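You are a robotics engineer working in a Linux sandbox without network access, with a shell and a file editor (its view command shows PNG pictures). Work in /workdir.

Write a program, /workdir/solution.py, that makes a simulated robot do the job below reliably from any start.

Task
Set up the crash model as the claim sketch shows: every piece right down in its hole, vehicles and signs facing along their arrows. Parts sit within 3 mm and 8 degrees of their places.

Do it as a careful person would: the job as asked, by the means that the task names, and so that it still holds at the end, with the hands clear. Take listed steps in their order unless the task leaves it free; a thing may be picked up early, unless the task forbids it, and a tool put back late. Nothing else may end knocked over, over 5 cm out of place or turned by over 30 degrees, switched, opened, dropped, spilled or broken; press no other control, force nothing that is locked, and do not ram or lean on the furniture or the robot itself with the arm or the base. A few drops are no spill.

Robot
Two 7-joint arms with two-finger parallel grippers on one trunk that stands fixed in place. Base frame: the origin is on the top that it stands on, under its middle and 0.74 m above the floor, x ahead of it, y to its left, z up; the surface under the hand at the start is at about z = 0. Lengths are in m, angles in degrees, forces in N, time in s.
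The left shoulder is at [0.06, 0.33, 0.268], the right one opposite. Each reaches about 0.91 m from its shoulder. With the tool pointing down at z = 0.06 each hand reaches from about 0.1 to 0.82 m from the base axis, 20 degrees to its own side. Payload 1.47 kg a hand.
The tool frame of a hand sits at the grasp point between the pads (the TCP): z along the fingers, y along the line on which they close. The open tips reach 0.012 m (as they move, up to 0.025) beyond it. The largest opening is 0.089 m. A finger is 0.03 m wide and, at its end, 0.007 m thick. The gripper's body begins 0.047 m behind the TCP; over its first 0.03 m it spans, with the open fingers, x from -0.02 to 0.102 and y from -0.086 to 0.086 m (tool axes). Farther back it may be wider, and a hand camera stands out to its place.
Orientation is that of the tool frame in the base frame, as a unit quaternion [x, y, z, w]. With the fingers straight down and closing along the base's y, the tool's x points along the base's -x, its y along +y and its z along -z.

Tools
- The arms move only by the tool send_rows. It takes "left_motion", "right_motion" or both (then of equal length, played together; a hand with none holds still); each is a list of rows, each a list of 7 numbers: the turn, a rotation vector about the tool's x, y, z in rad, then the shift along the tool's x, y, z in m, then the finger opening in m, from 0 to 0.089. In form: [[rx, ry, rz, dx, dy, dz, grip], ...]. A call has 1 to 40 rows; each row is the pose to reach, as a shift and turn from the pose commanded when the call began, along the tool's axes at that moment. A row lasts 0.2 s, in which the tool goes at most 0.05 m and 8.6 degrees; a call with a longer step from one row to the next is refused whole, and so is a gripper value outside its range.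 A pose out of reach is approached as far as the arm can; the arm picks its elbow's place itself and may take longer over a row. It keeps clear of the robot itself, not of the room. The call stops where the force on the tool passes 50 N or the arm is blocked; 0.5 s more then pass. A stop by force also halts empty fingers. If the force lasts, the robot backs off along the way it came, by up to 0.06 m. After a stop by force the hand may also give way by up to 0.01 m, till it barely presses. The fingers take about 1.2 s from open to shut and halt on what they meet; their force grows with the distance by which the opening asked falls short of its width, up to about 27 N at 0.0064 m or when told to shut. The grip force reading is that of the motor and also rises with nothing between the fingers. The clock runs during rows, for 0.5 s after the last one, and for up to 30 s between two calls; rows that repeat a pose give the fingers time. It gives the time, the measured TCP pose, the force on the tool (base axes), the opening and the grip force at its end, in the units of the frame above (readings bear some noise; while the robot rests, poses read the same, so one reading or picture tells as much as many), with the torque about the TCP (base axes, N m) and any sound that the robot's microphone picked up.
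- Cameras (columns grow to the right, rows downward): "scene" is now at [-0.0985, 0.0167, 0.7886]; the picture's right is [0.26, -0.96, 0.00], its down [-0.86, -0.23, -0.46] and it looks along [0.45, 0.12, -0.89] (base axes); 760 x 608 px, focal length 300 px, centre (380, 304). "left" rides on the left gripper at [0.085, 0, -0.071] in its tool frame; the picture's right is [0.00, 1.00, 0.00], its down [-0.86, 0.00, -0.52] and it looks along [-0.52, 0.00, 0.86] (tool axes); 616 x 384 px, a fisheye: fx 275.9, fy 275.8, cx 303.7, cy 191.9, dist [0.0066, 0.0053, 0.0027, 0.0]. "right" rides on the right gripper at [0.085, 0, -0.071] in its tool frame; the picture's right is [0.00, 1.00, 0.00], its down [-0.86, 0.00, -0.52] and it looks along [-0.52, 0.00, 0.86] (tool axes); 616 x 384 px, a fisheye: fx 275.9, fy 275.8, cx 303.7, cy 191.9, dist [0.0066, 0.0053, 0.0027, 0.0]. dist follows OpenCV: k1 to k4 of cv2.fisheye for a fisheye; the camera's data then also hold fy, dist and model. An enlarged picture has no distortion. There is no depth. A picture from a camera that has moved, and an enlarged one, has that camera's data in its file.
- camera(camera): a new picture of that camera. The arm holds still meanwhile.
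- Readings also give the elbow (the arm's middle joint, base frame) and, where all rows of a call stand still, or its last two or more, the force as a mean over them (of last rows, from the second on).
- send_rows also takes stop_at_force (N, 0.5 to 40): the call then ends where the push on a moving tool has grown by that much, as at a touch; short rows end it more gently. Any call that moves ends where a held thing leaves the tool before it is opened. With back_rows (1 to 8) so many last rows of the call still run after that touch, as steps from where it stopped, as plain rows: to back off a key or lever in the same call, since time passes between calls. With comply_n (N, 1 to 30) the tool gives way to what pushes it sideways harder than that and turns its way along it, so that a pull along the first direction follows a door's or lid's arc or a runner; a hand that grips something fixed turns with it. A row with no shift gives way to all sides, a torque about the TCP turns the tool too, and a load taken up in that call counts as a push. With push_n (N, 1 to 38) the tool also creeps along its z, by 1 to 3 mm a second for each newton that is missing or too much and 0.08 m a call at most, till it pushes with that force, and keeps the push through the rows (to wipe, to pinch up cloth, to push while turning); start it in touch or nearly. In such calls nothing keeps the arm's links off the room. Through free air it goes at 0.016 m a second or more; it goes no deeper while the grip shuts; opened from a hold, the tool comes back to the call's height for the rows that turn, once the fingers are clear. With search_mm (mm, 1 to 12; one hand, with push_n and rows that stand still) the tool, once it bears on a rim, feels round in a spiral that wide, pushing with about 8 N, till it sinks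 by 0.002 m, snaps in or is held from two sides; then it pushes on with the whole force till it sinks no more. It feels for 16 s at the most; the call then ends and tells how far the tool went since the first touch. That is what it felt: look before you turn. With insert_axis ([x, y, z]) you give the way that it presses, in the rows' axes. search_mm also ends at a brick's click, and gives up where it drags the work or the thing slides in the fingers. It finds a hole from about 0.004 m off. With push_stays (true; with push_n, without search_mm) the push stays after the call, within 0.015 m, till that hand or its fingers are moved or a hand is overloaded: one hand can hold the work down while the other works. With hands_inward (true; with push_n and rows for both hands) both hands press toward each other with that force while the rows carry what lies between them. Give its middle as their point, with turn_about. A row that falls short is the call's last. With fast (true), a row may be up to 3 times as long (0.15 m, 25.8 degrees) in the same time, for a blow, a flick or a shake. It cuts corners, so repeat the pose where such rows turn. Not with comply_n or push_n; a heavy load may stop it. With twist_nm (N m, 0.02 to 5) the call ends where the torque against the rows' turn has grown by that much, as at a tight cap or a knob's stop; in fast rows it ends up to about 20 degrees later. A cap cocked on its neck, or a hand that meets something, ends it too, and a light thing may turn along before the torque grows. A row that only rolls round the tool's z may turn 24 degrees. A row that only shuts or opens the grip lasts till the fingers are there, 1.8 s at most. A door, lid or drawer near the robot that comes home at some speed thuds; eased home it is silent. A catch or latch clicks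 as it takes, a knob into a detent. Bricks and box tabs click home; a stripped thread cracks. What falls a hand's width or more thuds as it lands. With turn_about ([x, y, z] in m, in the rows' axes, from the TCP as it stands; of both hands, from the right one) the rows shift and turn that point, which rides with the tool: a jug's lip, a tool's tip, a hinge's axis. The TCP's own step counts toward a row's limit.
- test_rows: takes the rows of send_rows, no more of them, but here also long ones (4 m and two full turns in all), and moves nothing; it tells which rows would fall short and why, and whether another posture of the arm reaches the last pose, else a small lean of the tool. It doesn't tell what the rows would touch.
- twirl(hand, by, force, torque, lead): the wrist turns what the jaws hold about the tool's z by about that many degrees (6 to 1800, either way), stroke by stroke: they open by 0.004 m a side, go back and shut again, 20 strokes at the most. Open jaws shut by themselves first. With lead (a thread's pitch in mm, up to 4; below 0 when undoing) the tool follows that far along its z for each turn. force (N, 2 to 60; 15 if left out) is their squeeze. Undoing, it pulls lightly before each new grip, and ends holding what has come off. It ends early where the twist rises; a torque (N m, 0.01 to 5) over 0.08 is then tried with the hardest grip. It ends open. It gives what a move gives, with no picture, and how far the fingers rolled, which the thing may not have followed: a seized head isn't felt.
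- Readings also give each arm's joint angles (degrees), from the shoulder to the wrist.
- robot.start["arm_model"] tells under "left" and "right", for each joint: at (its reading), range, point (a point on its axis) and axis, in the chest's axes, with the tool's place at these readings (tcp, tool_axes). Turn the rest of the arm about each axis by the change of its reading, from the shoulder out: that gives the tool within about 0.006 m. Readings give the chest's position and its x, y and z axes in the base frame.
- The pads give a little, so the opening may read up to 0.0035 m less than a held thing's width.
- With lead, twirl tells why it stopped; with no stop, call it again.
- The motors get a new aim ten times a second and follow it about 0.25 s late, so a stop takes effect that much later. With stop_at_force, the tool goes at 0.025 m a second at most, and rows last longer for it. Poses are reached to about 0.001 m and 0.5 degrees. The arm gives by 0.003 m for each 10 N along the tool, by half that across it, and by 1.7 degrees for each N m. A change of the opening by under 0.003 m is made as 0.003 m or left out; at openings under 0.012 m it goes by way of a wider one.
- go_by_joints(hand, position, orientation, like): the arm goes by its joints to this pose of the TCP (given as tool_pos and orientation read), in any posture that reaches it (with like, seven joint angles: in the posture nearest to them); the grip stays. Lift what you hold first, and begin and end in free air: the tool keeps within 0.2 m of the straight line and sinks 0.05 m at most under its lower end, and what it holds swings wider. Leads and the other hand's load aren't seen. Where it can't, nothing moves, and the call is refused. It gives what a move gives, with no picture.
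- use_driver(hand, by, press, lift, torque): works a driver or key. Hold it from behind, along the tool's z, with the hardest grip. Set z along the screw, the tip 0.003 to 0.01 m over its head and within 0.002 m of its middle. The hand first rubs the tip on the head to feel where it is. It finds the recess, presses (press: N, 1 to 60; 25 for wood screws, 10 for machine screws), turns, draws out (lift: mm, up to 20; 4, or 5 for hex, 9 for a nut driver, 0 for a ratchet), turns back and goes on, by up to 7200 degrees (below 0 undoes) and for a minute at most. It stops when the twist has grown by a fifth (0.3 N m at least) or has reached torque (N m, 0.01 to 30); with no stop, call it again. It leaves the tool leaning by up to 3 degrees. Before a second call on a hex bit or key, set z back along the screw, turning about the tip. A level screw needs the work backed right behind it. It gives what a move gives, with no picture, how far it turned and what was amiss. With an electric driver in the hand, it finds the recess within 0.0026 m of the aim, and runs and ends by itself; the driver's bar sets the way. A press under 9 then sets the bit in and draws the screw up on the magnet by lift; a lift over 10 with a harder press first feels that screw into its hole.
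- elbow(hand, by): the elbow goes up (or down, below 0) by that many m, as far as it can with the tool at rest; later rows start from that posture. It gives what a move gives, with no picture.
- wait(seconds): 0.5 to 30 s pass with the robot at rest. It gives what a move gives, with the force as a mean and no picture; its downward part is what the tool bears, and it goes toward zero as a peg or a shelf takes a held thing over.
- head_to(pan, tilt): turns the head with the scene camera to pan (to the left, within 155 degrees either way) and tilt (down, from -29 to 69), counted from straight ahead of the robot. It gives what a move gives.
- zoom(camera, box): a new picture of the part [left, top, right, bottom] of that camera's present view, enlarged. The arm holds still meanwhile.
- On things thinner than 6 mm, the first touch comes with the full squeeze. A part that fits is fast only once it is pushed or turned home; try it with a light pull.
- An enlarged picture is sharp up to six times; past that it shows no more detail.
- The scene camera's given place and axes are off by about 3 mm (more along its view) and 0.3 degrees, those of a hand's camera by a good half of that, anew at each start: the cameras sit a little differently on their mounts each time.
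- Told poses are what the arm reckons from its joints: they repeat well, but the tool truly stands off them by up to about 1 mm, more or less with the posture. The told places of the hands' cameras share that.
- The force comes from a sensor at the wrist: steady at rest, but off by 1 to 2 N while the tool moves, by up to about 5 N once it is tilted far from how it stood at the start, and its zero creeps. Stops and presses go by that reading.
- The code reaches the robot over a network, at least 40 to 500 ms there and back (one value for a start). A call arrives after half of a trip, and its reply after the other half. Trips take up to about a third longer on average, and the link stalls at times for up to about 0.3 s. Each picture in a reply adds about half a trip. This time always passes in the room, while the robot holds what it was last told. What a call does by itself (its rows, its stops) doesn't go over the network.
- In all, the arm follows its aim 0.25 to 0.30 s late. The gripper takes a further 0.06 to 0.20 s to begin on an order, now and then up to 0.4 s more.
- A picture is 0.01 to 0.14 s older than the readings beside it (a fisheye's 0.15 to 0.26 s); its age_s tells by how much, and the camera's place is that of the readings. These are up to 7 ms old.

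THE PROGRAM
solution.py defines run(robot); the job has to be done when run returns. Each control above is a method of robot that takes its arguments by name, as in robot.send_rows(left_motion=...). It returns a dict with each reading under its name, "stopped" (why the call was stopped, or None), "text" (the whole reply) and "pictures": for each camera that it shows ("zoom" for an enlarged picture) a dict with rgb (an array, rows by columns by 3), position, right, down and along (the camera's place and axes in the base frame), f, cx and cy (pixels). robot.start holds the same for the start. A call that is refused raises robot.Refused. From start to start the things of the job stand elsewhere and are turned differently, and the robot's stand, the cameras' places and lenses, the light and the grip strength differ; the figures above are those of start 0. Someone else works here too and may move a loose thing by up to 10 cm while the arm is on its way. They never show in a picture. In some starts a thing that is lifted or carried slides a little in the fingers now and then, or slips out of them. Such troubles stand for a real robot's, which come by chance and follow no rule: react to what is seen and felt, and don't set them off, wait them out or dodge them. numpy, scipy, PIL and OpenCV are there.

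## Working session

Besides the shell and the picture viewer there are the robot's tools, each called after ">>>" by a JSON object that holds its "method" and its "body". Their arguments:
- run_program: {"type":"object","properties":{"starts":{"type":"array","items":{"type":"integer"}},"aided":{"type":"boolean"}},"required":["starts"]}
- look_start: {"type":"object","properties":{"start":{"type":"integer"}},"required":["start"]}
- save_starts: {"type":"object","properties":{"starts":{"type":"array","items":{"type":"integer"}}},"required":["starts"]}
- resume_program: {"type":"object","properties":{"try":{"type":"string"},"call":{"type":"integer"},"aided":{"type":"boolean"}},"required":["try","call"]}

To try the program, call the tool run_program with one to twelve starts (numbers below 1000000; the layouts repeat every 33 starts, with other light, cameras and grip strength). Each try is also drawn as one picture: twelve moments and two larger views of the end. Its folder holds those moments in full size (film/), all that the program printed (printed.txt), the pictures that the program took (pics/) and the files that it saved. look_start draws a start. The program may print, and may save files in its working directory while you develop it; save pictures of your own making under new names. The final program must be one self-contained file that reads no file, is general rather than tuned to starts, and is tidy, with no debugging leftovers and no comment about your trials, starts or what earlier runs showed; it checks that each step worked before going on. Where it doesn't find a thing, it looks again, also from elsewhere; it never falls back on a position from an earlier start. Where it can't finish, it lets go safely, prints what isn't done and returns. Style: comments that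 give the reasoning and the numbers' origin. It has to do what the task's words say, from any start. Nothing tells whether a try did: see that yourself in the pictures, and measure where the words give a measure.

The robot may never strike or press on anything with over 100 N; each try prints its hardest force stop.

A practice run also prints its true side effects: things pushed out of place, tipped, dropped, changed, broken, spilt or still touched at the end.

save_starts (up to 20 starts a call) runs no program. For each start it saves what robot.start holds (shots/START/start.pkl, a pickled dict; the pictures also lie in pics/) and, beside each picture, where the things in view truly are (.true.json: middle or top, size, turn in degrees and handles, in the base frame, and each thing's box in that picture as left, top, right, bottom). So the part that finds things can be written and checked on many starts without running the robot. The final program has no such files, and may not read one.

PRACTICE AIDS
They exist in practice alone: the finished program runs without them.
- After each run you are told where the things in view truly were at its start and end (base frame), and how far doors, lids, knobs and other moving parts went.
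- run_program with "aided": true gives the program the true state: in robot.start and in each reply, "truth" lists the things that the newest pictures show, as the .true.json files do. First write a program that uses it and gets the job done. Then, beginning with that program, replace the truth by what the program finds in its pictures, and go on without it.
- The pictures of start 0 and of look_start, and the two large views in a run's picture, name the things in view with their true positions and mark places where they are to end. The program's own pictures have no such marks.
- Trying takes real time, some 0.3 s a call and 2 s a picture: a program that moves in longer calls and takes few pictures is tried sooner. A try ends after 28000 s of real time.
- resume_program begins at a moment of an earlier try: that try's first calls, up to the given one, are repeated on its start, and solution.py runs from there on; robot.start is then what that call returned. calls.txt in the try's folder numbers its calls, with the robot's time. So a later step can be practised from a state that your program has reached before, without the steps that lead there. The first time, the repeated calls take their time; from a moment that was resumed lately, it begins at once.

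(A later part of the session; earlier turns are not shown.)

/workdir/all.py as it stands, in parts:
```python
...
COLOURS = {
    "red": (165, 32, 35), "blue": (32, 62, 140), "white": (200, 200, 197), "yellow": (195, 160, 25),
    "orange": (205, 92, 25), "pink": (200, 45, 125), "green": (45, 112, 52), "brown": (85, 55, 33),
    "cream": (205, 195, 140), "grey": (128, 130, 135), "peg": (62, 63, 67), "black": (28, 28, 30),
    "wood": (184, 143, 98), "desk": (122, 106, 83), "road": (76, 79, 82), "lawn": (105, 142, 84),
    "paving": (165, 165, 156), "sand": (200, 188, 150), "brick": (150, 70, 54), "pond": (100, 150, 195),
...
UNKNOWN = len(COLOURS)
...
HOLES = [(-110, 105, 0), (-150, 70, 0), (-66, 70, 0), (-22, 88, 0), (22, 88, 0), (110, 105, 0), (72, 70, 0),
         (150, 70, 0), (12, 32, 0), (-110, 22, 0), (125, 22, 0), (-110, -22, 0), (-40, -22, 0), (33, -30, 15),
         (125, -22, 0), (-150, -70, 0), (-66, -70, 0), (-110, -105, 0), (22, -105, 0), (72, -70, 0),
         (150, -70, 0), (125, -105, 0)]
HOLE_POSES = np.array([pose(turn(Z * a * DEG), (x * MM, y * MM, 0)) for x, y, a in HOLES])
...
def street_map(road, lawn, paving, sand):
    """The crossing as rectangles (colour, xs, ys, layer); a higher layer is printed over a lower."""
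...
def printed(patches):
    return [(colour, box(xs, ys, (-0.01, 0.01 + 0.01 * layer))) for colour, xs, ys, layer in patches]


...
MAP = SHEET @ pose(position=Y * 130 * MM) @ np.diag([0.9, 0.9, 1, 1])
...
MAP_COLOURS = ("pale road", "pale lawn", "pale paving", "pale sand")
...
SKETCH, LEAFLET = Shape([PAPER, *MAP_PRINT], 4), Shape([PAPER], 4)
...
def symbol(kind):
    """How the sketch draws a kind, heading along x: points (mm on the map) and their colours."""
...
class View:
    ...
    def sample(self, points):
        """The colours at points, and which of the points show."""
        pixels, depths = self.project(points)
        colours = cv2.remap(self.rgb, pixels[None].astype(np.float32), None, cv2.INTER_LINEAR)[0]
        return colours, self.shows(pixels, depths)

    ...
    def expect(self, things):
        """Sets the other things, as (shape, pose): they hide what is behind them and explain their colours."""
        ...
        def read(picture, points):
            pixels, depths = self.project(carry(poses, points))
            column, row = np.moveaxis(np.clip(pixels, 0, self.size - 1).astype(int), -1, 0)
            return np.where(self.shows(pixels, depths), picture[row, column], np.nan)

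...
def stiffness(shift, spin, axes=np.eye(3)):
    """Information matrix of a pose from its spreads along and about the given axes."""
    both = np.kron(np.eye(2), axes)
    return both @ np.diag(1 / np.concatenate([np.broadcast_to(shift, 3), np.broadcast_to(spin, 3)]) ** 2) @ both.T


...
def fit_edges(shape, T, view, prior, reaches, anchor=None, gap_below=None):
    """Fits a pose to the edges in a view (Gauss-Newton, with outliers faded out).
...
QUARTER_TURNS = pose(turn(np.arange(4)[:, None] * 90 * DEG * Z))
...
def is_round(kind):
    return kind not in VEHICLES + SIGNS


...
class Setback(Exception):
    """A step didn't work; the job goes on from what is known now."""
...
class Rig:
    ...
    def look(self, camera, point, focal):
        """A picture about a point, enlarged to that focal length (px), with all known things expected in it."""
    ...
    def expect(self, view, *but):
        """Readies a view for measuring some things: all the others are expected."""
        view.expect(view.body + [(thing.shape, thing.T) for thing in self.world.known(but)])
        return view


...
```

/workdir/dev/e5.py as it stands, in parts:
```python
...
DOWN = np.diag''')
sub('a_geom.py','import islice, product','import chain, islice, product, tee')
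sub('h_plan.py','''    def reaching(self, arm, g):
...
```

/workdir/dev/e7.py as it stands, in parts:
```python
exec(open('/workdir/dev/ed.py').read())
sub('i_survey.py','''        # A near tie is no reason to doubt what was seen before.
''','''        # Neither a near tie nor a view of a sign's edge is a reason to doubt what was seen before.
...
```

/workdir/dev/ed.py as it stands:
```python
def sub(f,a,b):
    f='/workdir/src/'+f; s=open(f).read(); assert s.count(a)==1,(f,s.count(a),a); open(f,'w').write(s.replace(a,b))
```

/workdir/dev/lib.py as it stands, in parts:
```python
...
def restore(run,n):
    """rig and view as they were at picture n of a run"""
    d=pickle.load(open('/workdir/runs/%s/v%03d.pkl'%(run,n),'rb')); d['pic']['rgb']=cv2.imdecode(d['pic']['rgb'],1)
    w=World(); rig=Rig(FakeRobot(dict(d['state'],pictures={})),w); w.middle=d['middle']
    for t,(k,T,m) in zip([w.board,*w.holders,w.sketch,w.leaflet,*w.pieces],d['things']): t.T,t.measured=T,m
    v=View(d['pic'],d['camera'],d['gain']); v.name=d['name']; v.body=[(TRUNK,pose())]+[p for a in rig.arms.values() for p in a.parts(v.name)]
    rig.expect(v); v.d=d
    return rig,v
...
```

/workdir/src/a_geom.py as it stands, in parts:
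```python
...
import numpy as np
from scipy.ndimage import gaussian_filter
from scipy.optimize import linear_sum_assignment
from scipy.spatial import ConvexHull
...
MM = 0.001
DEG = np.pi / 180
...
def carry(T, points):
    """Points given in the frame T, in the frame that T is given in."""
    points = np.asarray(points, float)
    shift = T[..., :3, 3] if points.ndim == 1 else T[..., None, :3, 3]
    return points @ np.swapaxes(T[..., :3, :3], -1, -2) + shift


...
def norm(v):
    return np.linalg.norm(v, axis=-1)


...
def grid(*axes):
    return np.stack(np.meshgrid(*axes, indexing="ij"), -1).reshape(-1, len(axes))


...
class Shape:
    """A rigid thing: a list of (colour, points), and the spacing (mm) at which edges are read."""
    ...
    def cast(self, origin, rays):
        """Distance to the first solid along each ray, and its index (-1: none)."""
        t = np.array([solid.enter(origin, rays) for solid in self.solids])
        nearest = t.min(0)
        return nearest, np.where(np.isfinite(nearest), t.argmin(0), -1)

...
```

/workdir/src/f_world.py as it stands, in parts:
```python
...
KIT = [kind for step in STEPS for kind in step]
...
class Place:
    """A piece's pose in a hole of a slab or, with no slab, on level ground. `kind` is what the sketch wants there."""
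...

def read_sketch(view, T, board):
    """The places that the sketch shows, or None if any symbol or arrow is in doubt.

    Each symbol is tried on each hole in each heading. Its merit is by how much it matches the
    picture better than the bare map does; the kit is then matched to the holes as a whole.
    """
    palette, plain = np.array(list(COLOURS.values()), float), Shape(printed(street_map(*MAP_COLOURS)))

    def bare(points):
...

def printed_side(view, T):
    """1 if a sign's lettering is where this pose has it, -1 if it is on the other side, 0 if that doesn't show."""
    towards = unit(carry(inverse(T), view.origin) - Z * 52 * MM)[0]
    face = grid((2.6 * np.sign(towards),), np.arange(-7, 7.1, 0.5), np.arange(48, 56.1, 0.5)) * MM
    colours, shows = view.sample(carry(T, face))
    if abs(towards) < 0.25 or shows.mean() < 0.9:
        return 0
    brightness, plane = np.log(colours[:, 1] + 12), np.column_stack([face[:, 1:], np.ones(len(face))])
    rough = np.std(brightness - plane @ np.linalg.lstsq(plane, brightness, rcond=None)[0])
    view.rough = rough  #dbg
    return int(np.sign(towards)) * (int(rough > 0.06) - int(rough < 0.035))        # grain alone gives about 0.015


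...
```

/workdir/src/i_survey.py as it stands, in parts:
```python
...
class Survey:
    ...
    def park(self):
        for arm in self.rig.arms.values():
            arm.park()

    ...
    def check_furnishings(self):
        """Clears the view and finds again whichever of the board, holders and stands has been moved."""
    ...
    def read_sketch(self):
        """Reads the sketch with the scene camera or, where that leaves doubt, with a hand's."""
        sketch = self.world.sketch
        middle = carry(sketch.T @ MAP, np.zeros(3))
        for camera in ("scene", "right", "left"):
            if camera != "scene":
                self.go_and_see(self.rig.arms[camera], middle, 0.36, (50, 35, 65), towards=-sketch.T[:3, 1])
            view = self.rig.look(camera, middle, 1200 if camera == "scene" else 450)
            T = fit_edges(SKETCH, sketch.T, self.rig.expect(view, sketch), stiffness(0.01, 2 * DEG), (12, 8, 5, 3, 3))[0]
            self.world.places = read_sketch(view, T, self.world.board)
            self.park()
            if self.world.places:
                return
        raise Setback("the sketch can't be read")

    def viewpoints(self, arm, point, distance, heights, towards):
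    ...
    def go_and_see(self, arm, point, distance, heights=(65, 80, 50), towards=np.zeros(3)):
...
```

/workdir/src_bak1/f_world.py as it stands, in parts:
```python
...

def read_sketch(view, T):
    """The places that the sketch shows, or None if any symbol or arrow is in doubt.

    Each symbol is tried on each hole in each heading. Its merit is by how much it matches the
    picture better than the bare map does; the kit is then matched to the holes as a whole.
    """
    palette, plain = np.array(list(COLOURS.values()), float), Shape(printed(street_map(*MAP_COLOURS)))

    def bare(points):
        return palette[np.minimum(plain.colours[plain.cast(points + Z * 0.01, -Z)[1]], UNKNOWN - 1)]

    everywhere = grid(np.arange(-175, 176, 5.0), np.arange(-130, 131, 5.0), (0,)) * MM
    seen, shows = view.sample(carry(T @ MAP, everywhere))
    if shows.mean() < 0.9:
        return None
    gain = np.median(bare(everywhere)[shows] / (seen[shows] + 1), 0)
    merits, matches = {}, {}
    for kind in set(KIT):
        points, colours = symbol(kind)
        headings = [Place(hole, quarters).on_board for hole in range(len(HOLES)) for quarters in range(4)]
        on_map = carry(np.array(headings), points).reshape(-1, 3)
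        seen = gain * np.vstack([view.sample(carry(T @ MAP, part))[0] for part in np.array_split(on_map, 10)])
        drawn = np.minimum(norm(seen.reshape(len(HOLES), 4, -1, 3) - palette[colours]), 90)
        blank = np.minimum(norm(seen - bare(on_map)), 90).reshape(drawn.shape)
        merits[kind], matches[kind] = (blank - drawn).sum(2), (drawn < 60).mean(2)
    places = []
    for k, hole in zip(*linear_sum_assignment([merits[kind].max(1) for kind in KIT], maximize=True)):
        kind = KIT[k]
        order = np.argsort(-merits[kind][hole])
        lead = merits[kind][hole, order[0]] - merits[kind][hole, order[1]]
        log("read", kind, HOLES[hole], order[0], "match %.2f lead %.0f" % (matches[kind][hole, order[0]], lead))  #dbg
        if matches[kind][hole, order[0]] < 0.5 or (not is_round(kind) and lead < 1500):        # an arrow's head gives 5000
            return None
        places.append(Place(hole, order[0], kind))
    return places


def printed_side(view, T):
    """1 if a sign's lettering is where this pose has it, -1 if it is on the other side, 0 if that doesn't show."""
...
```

```bash
cd /workdir; cat dev/show.py; python dev/show.py 024_start29 4 5 6 -c 3 -s 0.9; sed -n 110,170p src/b_shapes.py
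```

```text
exec(open('/workdir/dev/lib.py').read())
# usage: show.py run n1 n2 ... [-c cols] [-s scale] [-w]
import argparse
a=argparse.ArgumentParser(); a.add_argument('run'); a.add_argument('n',nargs='+'); a.add_argument('-c',type=int,default=3); a.add_argument('-s',type=float,default=0.8); a.add_argument('-p',action='store_true'); a=a.parse_args()
ims=[]
for n in a.n:
    run=a.run
    if ':' in n: run,n=n.split(':')
    rig,v=restore(run,int(n))
    items=[] if a.p else [(t.shape,t.T) for t in rig.world.known()]
    for h,(k,held) in v.d['held'].items():
        if k and held is not None and not a.p: items.append((SHAPES[k],rig.arms[h].tool@held))
    im=wire(v,items,0.75)
    if v.name!='scene': im=im[::-1,::-1].copy()
    im=cv2.resize(im,None,fx=a.s,fy=a.s,interpolation=cv2.INTER_AREA); cv2.putText(im,'%s %s'%(n,v.name),(5,18),0,0.6,(0,255,255),2); ims.append(im)
mont(ims,a.c)
    patches += [("white", (53.9, 72.25), (y - 3.42, y + 3.42), 1) for y in np.arange(-3, 4) * 12.22]
    for s in (1, -1):
        patches += [("white", (-43.15 * s, -2.85 * s), (54.25 * s, 57.7 * s), 1),
                    ("yellow", (-0.96, 0.96), (60 * s, 135 * s), 1)]
        patches += [("yellow", (75 * s, 180 * s), ys, 1) for ys in ((0.85, 2.5), (-2.3, -0.68))]
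    return patches


def printed(patches):
    return [(colour, box(xs, ys, (-0.01, 0.01 + 0.01 * layer))) for colour, xs, ys, layer in patches]


def board_shape():
    patches = street_map("road", "lawn", "paving", "sand") + [("brick", (130.1, 176.2), (92.15, 130.3), 3)]
    pond = np.vstack([lathe((14, -0.01), (14, 0.04), sides=12) + (x, y, 0) for x in (-161, -144) for y in (-114.8, -105.6)])
    return Shape([("paper", box((-180, 180), (-135, 135), (-20, 0))), *printed(patches), ("pond", pond)], 2.5)


BOARD = board_shape()
# The holes that both holders have.
HOLDER_HOLES = np.array([(3, 95, 0), (-52, 35, 0), (57.5, 35, 0), (5, -25, 0), (57.5, -25, 0), (30, -85, 0)])
HOLDER = Shape([("brown", box((-85, 85), (-120, 120), (-18, 0))), *printed([("wood", (-85, 85), (-120, 120), 0)]),
                *printed([("brown", (x - 4.7, x + 4.7), (y - 4.7, y + 4.7), 1) for x, y, _ in HOLDER_HOLES])], 3)

# The sketch and the leaflet are A3 sheets that lean back. A stand's origin is on the desk under the
# middle of the sheet's lower edge. The map is printed at 0.9 of the board's size.
SHEET = pose(turn(X * 60 * DEG), Z * 3 * MM)
MAP = SHEET @ pose(position=Y * 130 * MM) @ np.diag([0.9, 0.9, 1, 1])
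PAPER = ("paper", carry(SHEET, box((-210, 210), (0, 299), (-2, 0)) * MM) / MM)
MAP_COLOURS = ("pale road", "pale lawn", "pale paving", "pale sand")
MAP_PRINT = [(colour, carry(MAP, points * MM) / MM) for colour, points in printed(street_map(*MAP_COLOURS))]
SKETCH, LEAFLET = Shape([PAPER, *MAP_PRINT], 4), Shape([PAPER], 4)
# Paper alone would match any white thing behind the desk; the desk before it pins it down.
LEAFLET_AND_DESK = Shape([PAPER, ("desk", box((-240, 240), (-45, 40), (-1, 0)))])


def arrow(tail, tip, head, width):
    """Shaft and head of an arrow along x."""
    return [grid((tail, tip - head), (-0.18 * width, 0.18 * width)), [(tip - head, -width / 2), (tip - head, width / 2), (tip, 0)]]


def symbol(kind):
    """How the sketch draws a kind, heading along x: points (mm on the map) and their colours."""
    disc = lathe((8.5, 0))[:, :2]
    colour, outline = {
        "car": ("red", None), "pickup": ("blue", None), "van": ("white", None), "bus": ("yellow", None),
        "marker": ("pink", disc), "hydrant": ("red", disc), "barrel": ("orange", disc), "tree": ("green", disc),
        "lamp": ("black", disc), "stop sign": ("red", lathe((11.4, 0), sides=8)[:, :2]),
        "speed sign": ("white", grid((-8, 8), (-8, 8))), "school sign": ("yellow", [(11, 0), (0, 11), (-11, 0), (0, -11)]),
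    }[kind]
    if outline is None:
        end = SHAPES[kind].corners[:, 0].max() / MM
        ink = "white" if colour in ("red", "blue") else "black"
        layers = [(colour, grid((-end, end), (-13.5, 13.5))), *((ink, part) for part in arrow(-20.3, 25.7, 12.3, 17))]
    else:
        layers = [*(("black", part) for part in arrow(0, 27, 9, 12) if "sign" in kind), (colour, outline)]
    flat = Shape([(shade, prism(part, (0, 1 + k))[:, [0, 2, 1]]) for k, (shade, part) in enumerate(layers)])
    points = grid(np.arange(-45, 46.0), np.arange(-14, 15.0), (0,)) * MM
    which = flat.cast(points + Z, -Z)[1]
    return points[which >= 0], flat.colours[which[which >= 0]]
```

View /workdir/v/m.png

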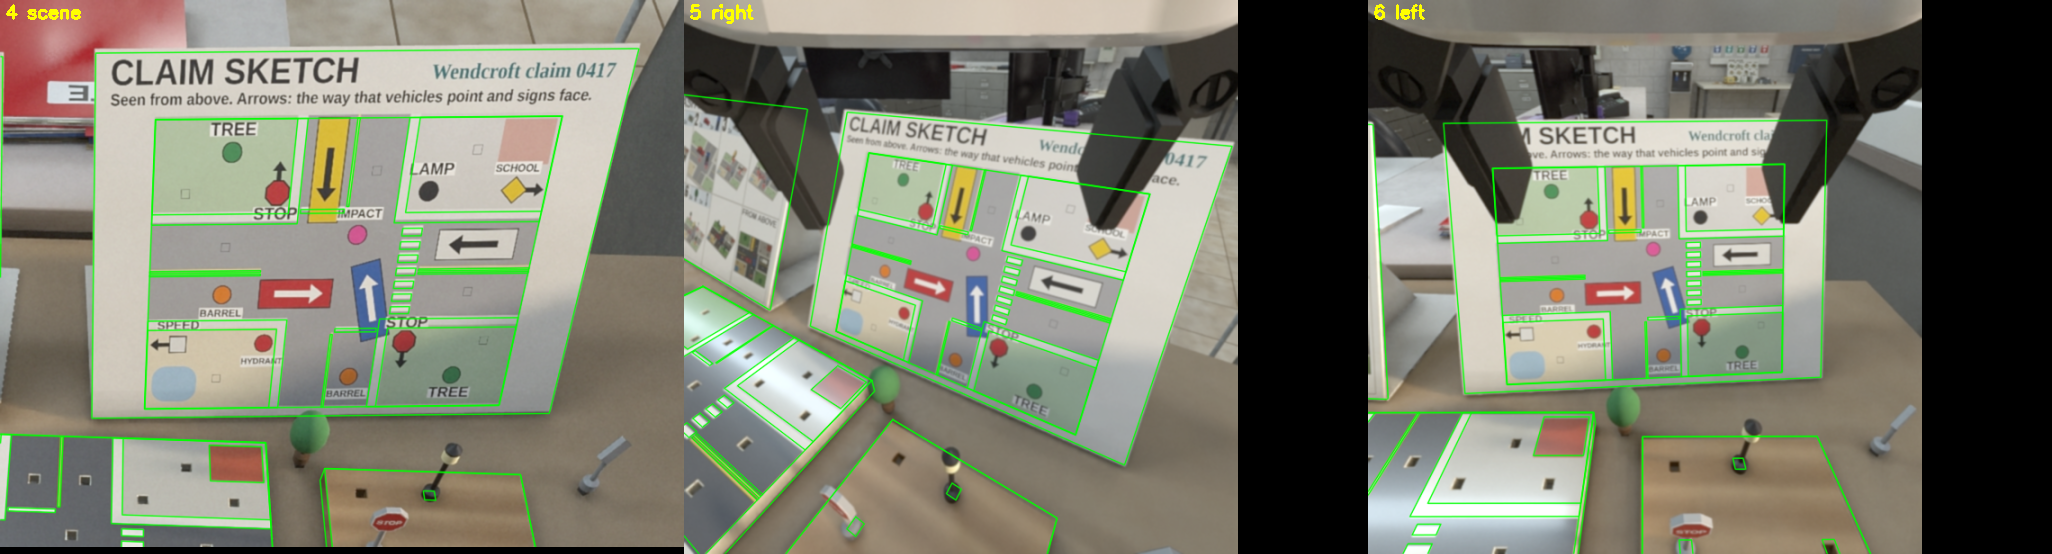

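```bash
cd /workdir; python - <<'E'
exec(open('dev/ed.py').read())
s=open('src/f_world.py').read()
a=s.index('def read_sketch(view, T, board):'); b=s.index('def printed_side')
new='''def read_sketch(view, T):
    """What the sketch shows, as a set of (kind, hole, quarter turns), and whether all of it is beyond doubt.

    Each symbol is tried on each hole in each heading. Its merit is by how much it matches the
    picture better than the bare map does; the kit is then matched to the holes as a whole.
    """
    palette, plain = np.array(list(COLOURS.values()), float), Shape(printed(street_map(*MAP_COLOURS)))

    def compared(points):
        """The colours that the bare map has at some points, and those seen there."""
        bare = palette[np.minimum(plain.colours[plain.cast(points + Z * 0.01, -Z)[1]], UNKNOWN - 1)]
        return bare, np.vstack([view.sample(carry(T @ MAP, part))[0] for part in np.array_split(points, 10)]) + 1

    # A median over 65 mm, which is more than twice a symbol's width, leaves only light and shadow.
    cells = np.arange(-175, 176, 5) * MM, np.arange(-130, 131, 5) * MM
    gains = np.divide(*compared(grid(*cells, (0,)))).reshape(*map(len, cells), 3)
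    gain = RegularGridInterpolator(cells, median_filter(gains, (13, 13, 1)), "nearest", False, None)
    merits, matches = {}, {}
    for kind in set(KIT):
        points, colours = symbol(kind)
        on_map = carry(HOLE_POSES[:, None] @ QUARTER_TURNS, points).reshape(-1, 3)
        bare, seen = compared(on_map)
        seen = seen * gain(on_map[:, :2])
        drawn = np.minimum(norm(seen.reshape(len(HOLES), 4, -1, 3) - palette[colours]), 90)
        blank = np.minimum(norm(seen - bare), 90).reshape(drawn.shape)
        merits[kind], matches[kind] = (blank - drawn).sum(2), (drawn < 60).mean(2)
    reading, clear = set(), True
    for k, hole in zip(*linear_sum_assignment([merits[kind].max(1) for kind in KIT], maximize=True)):
        kind = KIT[k]
        first, second = np.argsort(-merits[kind][hole])[:2]
        lead = merits[kind][hole, first] - merits[kind][hole, second]        # an arrow's head gives about 5000
        log("read", kind, HOLES[hole], first, "match %.2f lead %.0f" % (matches[kind][hole, first], lead))  #dbg
        clear &= matches[kind][hole, first] > 0.5 and (is_round(kind) or lead > 1500)
        reading.add((kind, hole, 0 if is_round(kind) else first))
    return reading, clear


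'''
open('src/f_world.py','w').write(s[:a]+new+s[b:])
sub('a_geom.py','from scipy.ndimage import gaussian_filter\n','from scipy.interpolate import RegularGridInterpolator\nfrom scipy.ndimage import gaussian_filter, median_filter\n')
sub('i_survey.py','''        """Reads the sketch with the scene camera or, where that leaves doubt, with a hand's."""
        sketch = self.world.sketch
        middle = carry(sketch.T @ MAP, np.zeros(3))
        for camera in ("scene", "right", "left"):
            if camera != "scene":
                self.go_and_see(self.rig.arms[camera], middle, 0.36, (50, 35, 65), towards=-sketch.T[:3, 1])
            view = self.rig.look(camera, middle, 1200 if camera == "scene" else 450)
            T = fit_edges(SKETCH, sketch.T, self.rig.expect(view, sketch), stiffness(0.01, 2 * DEG), (12, 8, 5, 3, 3))[0]
            self.world.places = read_sketch(view, T, self.world.board)
            self.park()
            if self.world.places:
                return
        raise Setback("the sketch can't be read")
''','''        """Reads the sketch with one camera after another, till a reading leaves no doubt or two agree."""
        world, readings = self.world, []
        for camera in ("scene", "right", "left") * 2:
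            middle = carry(world.sketch.T @ MAP, np.zeros(3))
            if camera != "scene":
                with suppress(NoWay):
                    self.go_and_see(self.rig.arms[camera], middle, 0.36, (50, 35, 65), towards=-world.sketch.T[:3, 1])
            elif readings:        # it may have been moved
                self.check_furnishings()
                middle, readings = carry(world.sketch.T @ MAP, np.zeros(3)), []
            view = self.rig.expect(self.rig.look(camera, middle, 1200 if camera == "scene" else 450), world.sketch)
            T = fit_edges(SKETCH, world.sketch.T, view, stiffness(0.01, 2 * DEG), (12, 8, 5, 3, 3))[0]
            reading, clear = read_sketch(view, T)
            self.park()
            if clear or reading in readings:
                world.places = [Place(world.board, HOLE_POSES[hole] @ QUARTER_TURNS[turns], kind)
                                for kind, hole, turns in sorted(reading)]
                return
            readings.append(reading)
        raise Setback("the sketch can't be read")
''')
E
cat > dev/t65.py <<'E'
exec(open('/workdir/dev/lib.py').read())
import glob,re
L=[]
def log(*a): L.append(a)
ref=None
for f in sorted(glob.glob('runs/02[0-9]_start*/log.txt')):
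    run=f.split('/')[1]; t=open(f).read()
    for n in re.findall(r'picture (\d+) \w+ t=\d+\n\[\d+\] read ',t):
        try: rig,v=restore(run,int(n))
        except Exception as e: continue
        sk=rig.world.sketch; T=fit_edges(SKETCH,sk.T,rig.expect(v,sk),stiffness(0.01,2*DEG),(12,8,5,3,3))[0]
        L.clear(); t0=time.time(); r,c=read_sketch(v,T); ref=ref or r
        m=[(float(a[-1].split()[1]),a[1]) for a in L]; l=[(float(a[-1].split()[3]),a[1]) for a in L if not is_round(a[1])]
        print(run,n,v.name,c,r==ref,min(m),min(l),'%.1fs'%(time.time()-t0))
E
OMP_NUM_THREADS=1 python dev/t65.py; grep -n read_sketch dev/*.py
```

```text
020_start0 4 scene True True (0.78, 'barrel') (5938.0, 'bus') 0.7s
020_start25 4 scene True True (0.78, 'speed sign') (5512.0, 'bus') 0.7s
020_start26 4 scene True True (0.76, 'barrel') (6037.0, 'pickup') 0.7s
020_start28 4 scene True True (0.77, 'speed sign') (5224.0, 'bus') 0.6s
020_start30 4 scene True True (0.79, 'speed sign') (5408.0, 'bus') 0.7s
020_start4 4 scene True True (0.77, 'speed sign') (5609.0, 'bus') 0.7s
020_start5 4 scene True True (0.77, 'speed sign') (5432.0, 'bus') 0.7s
023_start12 4 scene True True (0.77, 'speed sign') (5891.0, 'bus') 0.7s
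023_start23 4 scene True True (0.77, 'speed sign') (5491.0, 'bus') 0.7s
023_start24 4 scene True True (0.76, 'speed sign') (5539.0, 'bus') 0.6s
023_start30 4 scene True True (0.78, 'speed sign') (5410.0, 'bus') 0.7s
023_start32 4 scene True True (0.77, 'speed sign') (5722.0, 'bus') 0.6s
023_start4 4 scene True True (0.77, 'speed sign') (5609.0, 'bus') 0.6s
023_start8 4 scene True True (0.77, 'speed sign') (5984.0, 'bus') 0.6s
024_start10 4 scene True True (0.78, 'speed sign') (5786.0, 'bus') 0.6s
024_start11 4 scene True True (0.78, 'speed sign') (5837.0, 'pickup') 0.6s
024_start18 4 scene True True (0.77, 'speed sign') (5765.0, 'pickup') 0.7s
024_start20 7 scene True True (0.79, 'speed sign') (5700.0, 'pickup') 0.7s
024_start29 4 scene True True (0.76, 'barrel') (5420.0, 'pickup') 0.7s
024_start29 5 right True True (0.64, 'speed sign') (2794.0, 'school sign') 0.6s
024_start29 6 left True True (0.68, 'barrel') (4295.0, 'van') 0.7s
024_start7 7 scene True True (0.76, 'barrel') (6050.0, 'pickup') 0.7s
024_start9 4 scene True True (0.76, 'speed sign') (5124.0, 'bus') 0.8s
dev/mock.py:11:def read_sketch(view,T,board): return [Place(board,T,k) for h,T,k in W['places']]
dev/solution_020.py:1130:def read_sketch(view, T, board):
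dev/solution_020.py:1961:        self.read_sketch()
dev/solution_020.py:2033:    def read_sketch(self):
dev/solution_020.py:2042:            self.world.places = read_sketch(view, T, self.world.board)
dev/solution_023.py:1136:def read_sketch(view, T, board):
dev/solution_023.py:2007:        self.read_sketch()
dev/solution_023.py:2079:    def read_sketch(self):
dev/solution_023.py:2088:            self.world.places = read_sketch(view, T, self.world.board)
dev/solution_024.py:1136:def read_sketch(view, T, board):
dev/solution_024.py:2014:        self.read_sketch()
dev/solution_024.py:2086:    def read_sketch(self):
dev/solution_024.py:2095:            self.world.places = read_sketch(view, T, self.world.board)
dev/t6.py:13:print(read_sketch(v,T2))
dev/t65.py:12:        L.clear(); t0=time.time(); r,c=read_sketch(v,T); ref=ref or r
dev/t7.py:12:print(read_sketch(v,T))
```

```bash
cd /workdir; sed -n 440,500p runs/024_start20/log.txt | cut -c1-260
```

```text
[241]     refit holder share 0.65 [ 0.23 -2.11  0.15] [-0.54 -0.3  -0.73]
[241]   examined barrel as barrel 0.93 [159.8 533.8   8.6] moved 0.8 up -0.07 gap -0.0 plain
[241]     rival 0.00
[241]       truth: err [-0.2  0.8 -0.4] yaw -2 tilt 94/95 z 0.009
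[241] MOVE barrel up -0.07 left w15 tip [-6.  3.  8.] lean 59/-35 cost 11.2 -> OWN t=693
[241]   posture off [  24. -147.  -62.   13.   63.  165.  -57.] links 60 mm
[241]   bearings left [-0.53  1.11  0.91] 0.2 deg
[241]   picture 80 left t=705
[242]   examined barrel as barrel 0.95 [161.7 533.1   8.7] moved 2.0 up -0.08 gap -0.0 plain
[242]     rival 0.00
[242]       truth: err [ 1.7  0.1 -0.3] yaw -0 tilt 95/95 z 0.009
[242]   replan barrel up -0.08 left w15 tip [-6.  3.  8.] lean 60/-35 cost 9.6 -> OWN
[242]   gripped True gap 14.8 of 15.0 off [ 0.03 -1.11  0.42]
[242]   picture 81 left t=716
[242]     yaws ['88:0.89', '1:0.88', '30:0.80', '36:0.75', '48:0.74', '86:0.89']
[242]   in hand: share 0.89 moved [ 0.35 -0.24  0.09] [85.59  0.77 -6.61]
[242]       truth: err [ 1.3  0.3 -0.1] yaw -12 tilt 95/95 z 0.053
[242]   put barrel up -0.09 left w15 tip [3. 6. 8.] lean 59/-35 cost 2.4 -> OWN
[242]   posture off [ 25.   2. -25.   0.   3.  -1.  -3.] links 100 mm
[242]   picture 82 left t=726
[242]   in hand: share 0.87 moved [0.25 1.   0.89] [ 0.44 -0.97  0.01]
[242]       truth: err [-0.3  0.5 -0.5] yaw -2 tilt 1/0 z 0.114
[242]     refit board share 0.91 [ 0.01 -0.04 -0.51] [0.09 0.06 0.1 ]
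[242]   picture 83 left t=732
[242]   in hand: share 0.74 moved [-0.01  0.2  -0.08] [-1.28  0.29  0.11]
[242]       truth: err [-0.4  1.   0. ] yaw -2 tilt 1/1 z 0.048
[242]     refit board share 0.80 [0.36 0.38 0.1 ] [-0.05 -0.03  0.07]
[242]   stopped: send_rows stopped in row 9 (left hand): the force on the tool passed its limit at 50 N (the readings are from after the stop); the commanded pose is now the measured one
[242]   pushed: left 3.6 drift [-1.1  -1.45 -8.14] [ 0.12 -0.18 -0.04] force [0.3, -0.2, -0.3]
[242]     eased [0.3 0.6 2.2] [0.1, -1.9, -1.3]
[242]   bearings left [0.3 0.5 2.1] 0.3 deg
[242]   stopped: send_rows stopped in row 11 (left hand): the force on the tool passed its limit at 50 N (the readings are from after the stop); the commanded pose is now the measured one
[242]   pushed: left 2.9 drift [-0.42 -1.36 -2.75] [0.47 0.2  6.21] force [0.3, -1.6, -0.6]
[242]     eased [0.3 0.4 4. ] [0.6, -0.4, -0.7]
[242]   bearings left [0.2 0.2 3.9] 0.2 deg
[242]   picture 84 left t=749
[243]     refit board share 0.94 [-0.   -0.66  0.07] [-0.03 -0.04 -0.09]
[243]     refit holder share 0.84 [ 0.41 -1.51 -0.23] [0.44 0.27 0.51]
[243]   sits? barrel left share 0.86 [ 0.02 -0.18 -0.09] [-1.19  0.52 -0.1 ]
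[243]       truth: err [-0.   0.3 -0.2] yaw 0 tilt 0/0 z 0.027
[244] MOVE barrel up 1.00 right w15 tip [ 1. 11. 12.] lean -30/-30 cost 5.5 -> OWN t=749
[244]   posture off [ 74. -15. -53.  -1. -20.   4.  18.] links 100 mm
[244]   posture off [-6.  0.  6.  0. -4. -1.  3.] links 100 mm
[244]   bearings left [ 1.9  0.1 -1.2] 0.3 deg
[244]   bearings right [0.63 0.45 1.45] 0.2 deg
[244]   picture 85 right t=767
[244]   examined barrel as barrel 0.92 [137.6 244.3  15.7] moved 1.8 up 1.00 gap -0.4 plain
[244]     rival 0.00
[244]     trued 0.92 -> 0.92 [-0.07  0.21 -0.28]
[244]       truth: err [ 0.4 -1.4 -0.6] yaw -0 tilt 0/0 z 0.016
[245]   replan barrel up 1.00 right w15 tip [-4. 10. 12.] lean -30/-30 cost 3.2 -> OWN
[245]   gripped True gap 14.8 of 15.0 off [-1.17 -0.34 -0.49]
[245]   picture 86 right t=778
[245]     yaws ['90:0.94', '2:0.94', '39:0.86', '45:0.88', '63:0.89', '87:0.94']
[245]   in hand: share 0.94 moved [ 0.62 -0.29  0.06] [-0.61  0.45 -0.3 ]
[245]       truth: err [ 0.8 -1.2 -0.7] yaw -1 tilt 1/1 z 0.061
[245]   put barrel up 1.00 right w15 tip [-5. 10. 11.] lean -30/-30 cost 1.0 -> OWN
[245]   posture off [-16.   1.  18.  -1.  -7.   3.   5.] links 100 mm
[245]   picture 87 right t=790
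[245]   in hand: share 0.88 moved [ 0.27  0.53 -0.16] [ 0.19 -0.73 -0.  ]
[245]       truth: err [-0.3 -0.6 -1.2] yaw 0 tilt 1/0 z 0.112
```

```bash
cd /workdir; grep -n -B12 -A6 "limit at 5" runs/020_start30/log.txt | cut -c1-220; grep -n " 73[0-9]\.\| 74[0-9]\." runs/024_start20/calls.txt | cut -c1-260; python dev/show.py 024_start20 83 84 -c 2 -s 1.2
```

```text
202-[85]       truth: err [ 1.6 -0.4  9.9] yaw -0 tilt 1/45 z 0.039
203-[85]     refit board share 0.95 [-0.14  0.24  0.03] [-0.01 -0.01  0.01]
204-[85]   stopped: send_rows stopped in row 1 (left hand): the force on the tool changed by as much as was asked; the commanded pose now lies on the row's line, as far along as the tool got
205-[85]   missed by 5.0 mm 0.5 deg [  27.    2.   32.  165. -114.   57.  166.]
206-[85]   pushed: left 16.9 drift [ 0.83 -0.26  0.04] [-0.29 -1.08  0.49] force [-1.3, 1.4, 7.1]
207-[85]     eased [-1.2  1.   0.7] [0.3, 0.6, 0.3]
208-[85]   bearings left [-1.1  0.8  0.9] 0.3 deg
209-[85]   picture 39 left t=243
210-[85]     searched: 0.35 -> 0.89
211-[85]   in hand: share 0.89 moved [ 6.24  0.32 -7.52] [ -0.64 -42.91  -0.36]
212-[85]       truth: err [ 0.4 -0.7  0.9] yaw -1 tilt 43/43 z 0.038
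213-[85]     refit board share 0.96 [ 0.01 -0.08 -0.06] [-0.    0.06 -0.02]
214:[85]   stopped: send_rows stopped in row 4 (left hand): the force on the tool passed its limit at 50 N (the readings are from after the stop); the commanded pose is now the measured one
215-[85]   missed by 13.1 mm 27.0 deg [  20.   29.   46.  164. -116.   98.  174.]
216:[85]   stopped: send_rows stopped in row 5 (left hand): the force on the tool passed its limit at 50 N (the readings are from after the stop); the commanded pose is now the measured one
217-[85]   pushed: left 8.9 drift [-0.15 -0.23 -1.83] [-0.18  0.97 -0.14] force [1.7, -0.1, 0.2]
218-[85]     eased [ 0.  -0.1  2.7] [0.7, 0.5, 0.7]
219-[85]   bearings left [0.2 0.  2.9] 0.6 deg
220:[85]   stopped: send_rows stopped in row 3 (left hand): the force on the tool passed its limit at 50 N (the readings are from after the stop); the commanded pose is now the measured one
221-[85]   missed by 17.2 mm 18.0 deg [  13.   46.   51.  163. -122.  124.  174.]
222-[85] SETBACK Setback("the car won't go in") 
223-[85]   stopped: send_rows stopped in row 6 (left hand): the force on the tool changed by as much as was asked; the commanded pose now lies on the row's line, as far along as the tool got
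224-[85]   missed by 54.6 mm 0.1 deg [  14.   45.   51.  163. -121.  123.  174.]
225-[85]   test of 40 + 0 left hand would fall short: row ..5 (row 2: the arm would meet the robot's body; short by 0.031 m and 0.0 degrees; another posture of the arm reaches the last pose)
226-[85]   test of 40 + 0 left hand would fall short: row ..9 (row 2: the arm would meet the robot's body; short by 0.035 m and 0.0 degrees; another posture of the arm reaches the last pose)
373:373 730.1 s send_rows
374:374 731.5 s wait
375:375 731.9 s zoom
376:376 733.4 s send_rows
377:377 736.0 s send_rows
378:378 737.0 s send_rows
379:379 738.4 s wait
380:380 741.4 s send_rows
381:381 742.5 s send_rows
382:382 743.8 s wait
383:383 745.1 s send_rows
384:384 747.6 s send_rows
385:385 748.9 s wait
386:386 749.3 s zoom
```

View /workdir/v/m.png

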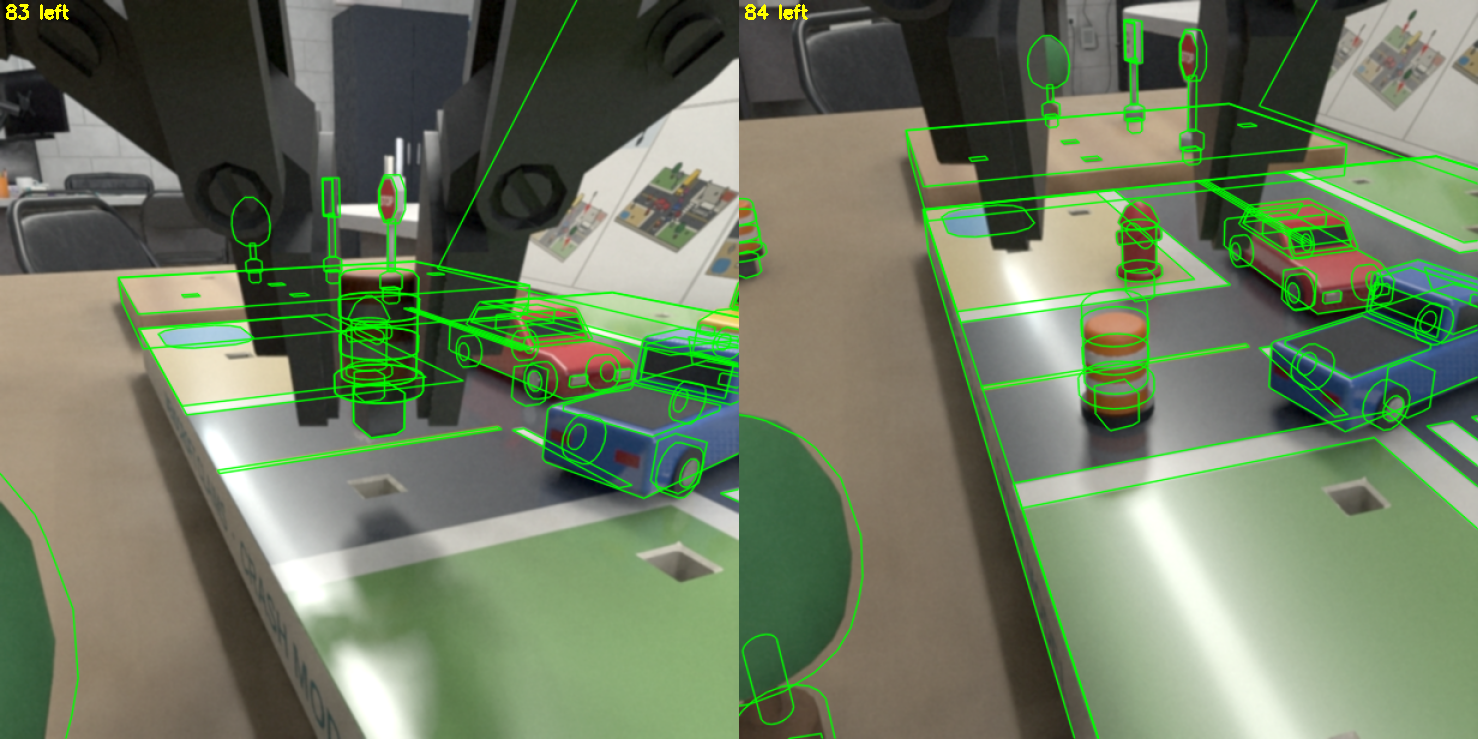

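```bash
cd /workdir; grep -n -B62 "won't go in" runs/024_start9/log.txt | cut -c1-200 | sed 's/^\([0-9]*\).\[[0-9]*\]/\1/'
```

```text
608       truth: err [ 0.9  0.4 -0.7] yaw 28 tilt 0/0 z 0.035
609   replan tree up 1.00 left w32 tip [ 2.  5. 26.] lean -10/-10 cost 2.1 -> OWN
610   gripped True gap 31.6 of 32.0 off [ 0.61  0.22 -0.11]
611   picture 105 left t=764
612     yaws ['86:0.76', '16:0.80', '30:0.77', '57:0.80', '61:0.80', '63:0.79']
613   in hand: share 0.80 moved [-0.37 -0.62  0.21] [-0.62  1.13 16.17]
614       truth: err [ 1.1 -0.1 -0.1] yaw 45 tilt 1/0 z 0.08
615   put tree up 1.00 left w32 tip [ 4.  4. 26.] lean -10/-11 cost 0.2 -> OWN
616   posture off [-53.  11.  56.   0. -15.  -1.  11.] links 100 mm
617   picture 106 left t=769
618   in hand: share 0.83 moved [-0.29  0.14 -0.09] [0.23 0.29 0.  ]
619       truth: err [ 1.   0.7 -0.9] yaw 44 tilt 0/1 z 0.131
620     refit board share 0.84 [ 0.09 -1.06 -0.68] [-0.1   0.1  -0.12]
621   picture 107 left t=773
622   in hand: share 0.82 moved [-0.04 -0.13  0.59] [-0.11 -0.07  0.02]
623       truth: err [0.7 1.4 0.7] yaw 44 tilt 0/1 z 0.065
624     refit board share 0.85 [-0.29  0.43  0.42] [-0.04 -0.02 -0.11]
625   pushed: left 10.0 drift [ 0.98 -0.58 -2.19] [-0.35  0.47 -0.12] force [0.4, 0.5, 8.4]
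626     eased [-1.6  0.6  0. ] [0.7, 0.0, 2.4]
627   bearings left [-1.7  0.7  0. ] 0.1 deg
628   picture 108 left t=783
629   in hand: share 0.82 moved [0.   0.12 0.19] [-0.01 -0.14  0.03]
630       truth: err [ 0.8  0.5 -0.2] yaw 45 tilt 0/1 z 0.066
631     refit board share 0.85 [ 0.02 -0.11 -0.05] [ 0.    0.01 -0.03]
632   pushed: left 9.5 drift [-0.51  0.31 -2.64] [-0.51  0.77 -0.35] force [0.8, 0.2, 6.2]
633     eased [-1.9  0.8  0.7] [-0.8, 1.2, 3.9]
634   bearings left [-1.8  0.8  0.7] 0.6 deg
635   picture 109 left t=794
636   in hand: share 0.82 moved [-0.07 -0.17 -0.16] [-0.11 -0.11  0.03]
637       truth: err [0.4 0.6 0.6] yaw -45 tilt 0/2 z 0.065
638     refit board share 0.86 [ 0.05 -0.04 -0.01] [-0.01 -0.01  0.03]
639   pushed: left 10.2 drift [ 0.8  -0.6  -1.62] [-0.36  0.21 -0.1 ] force [0.3, -0.5, 6.0]
640     eased [-1.2  1.  -0.2] [1.0, 0.1, 2.6]
641   bearings left [-1.3  1.  -0.2] 0.1 deg
642   picture 110 left t=806
643   in hand: share 0.80 moved [ 0.08 -0.12  0.13] [-0.05 -0.28  0.03]
644       truth: err [0.5 0.5 0. ] yaw 45 tilt 0/2 z 0.066
645     refit board share 0.85 [ 0.01 -0.   -0.  ] [-0.01  0.   -0.01]
646   pushed: left 10.1 drift [ 0.58 -0.84 -1.74] [-1.21  0.72 -0.05] force [0.5, 0.3, 5.9]
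647     eased [-2.3  0.6  0. ] [0.1, -0.3, 0.0]
648   bearings left [-2.1  1.   0. ] 0.3 deg
649   picture 111 left t=818
650   in hand: share 0.77 moved [-0.16 -0.03  0.3 ] [0.06 0.17 0.03]
651       truth: err [0.7 0.9 0.6] yaw -45 tilt 0/1 z 0.065
652     refit board share 0.85 [0.05 0.07 0.19] [0.02 0.01 0.03]
653   pushed: left 10.1 drift [ 1.74 -0.5  -1.31] [-1.07  0.39 -0.18] force [-0.3, 0.7, 8.6]
654     eased [-1.8  0.8  0.1] [0.3, 0.9, 2.2]
655   bearings left [-1.9  0.7  0.1] 0.3 deg
656   picture 112 left t=829
657   in hand: share 0.78 moved [-0.05  0.34  0.06] [0.15 0.03 0.03]
658       truth: err [0.6 1.2 0.3] yaw -45 tilt 0/1 z 0.066
659     refit board share 0.85 [ 0.12 -0.23 -0.16] [ 0.01 -0.01 -0.02]
660   pushed: left 10.4 drift [-0.23 -0.31 -1.66] [-0.61  0.49 -0.06] force [0.4, 1.4, 8.1]
661     eased [-1.3  0.5 -0.1] [0.7, -0.1, 2.2]
662   bearings left [-1.4  0.6 -0.2] 0.3 deg
663   picture 113 left t=840
664   in hand: share 0.80 moved [-0.   -0.26  0.21] [-0.23 -0.03  0.03]
665       truth: err [0.8 1.1 0.7] yaw -45 tilt 0/1 z 0.065
666     refit board share 0.84 [-0.25  0.3   0.04] [ 0.    0.02 -0.02]
667   pushed: left 10.4 drift [ 1.65 -0.65 -1.76] [-0.77  0.29 -0.03] force [0.4, 0.7, 7.8]
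668     eased [-1.2  0.8  0.1] [0.8, 0.4, 2.1]
669   bearings left [-1.3  0.7  0.1] 0.2 deg
670 SETBACK Setback("the tree won't go in") 
```

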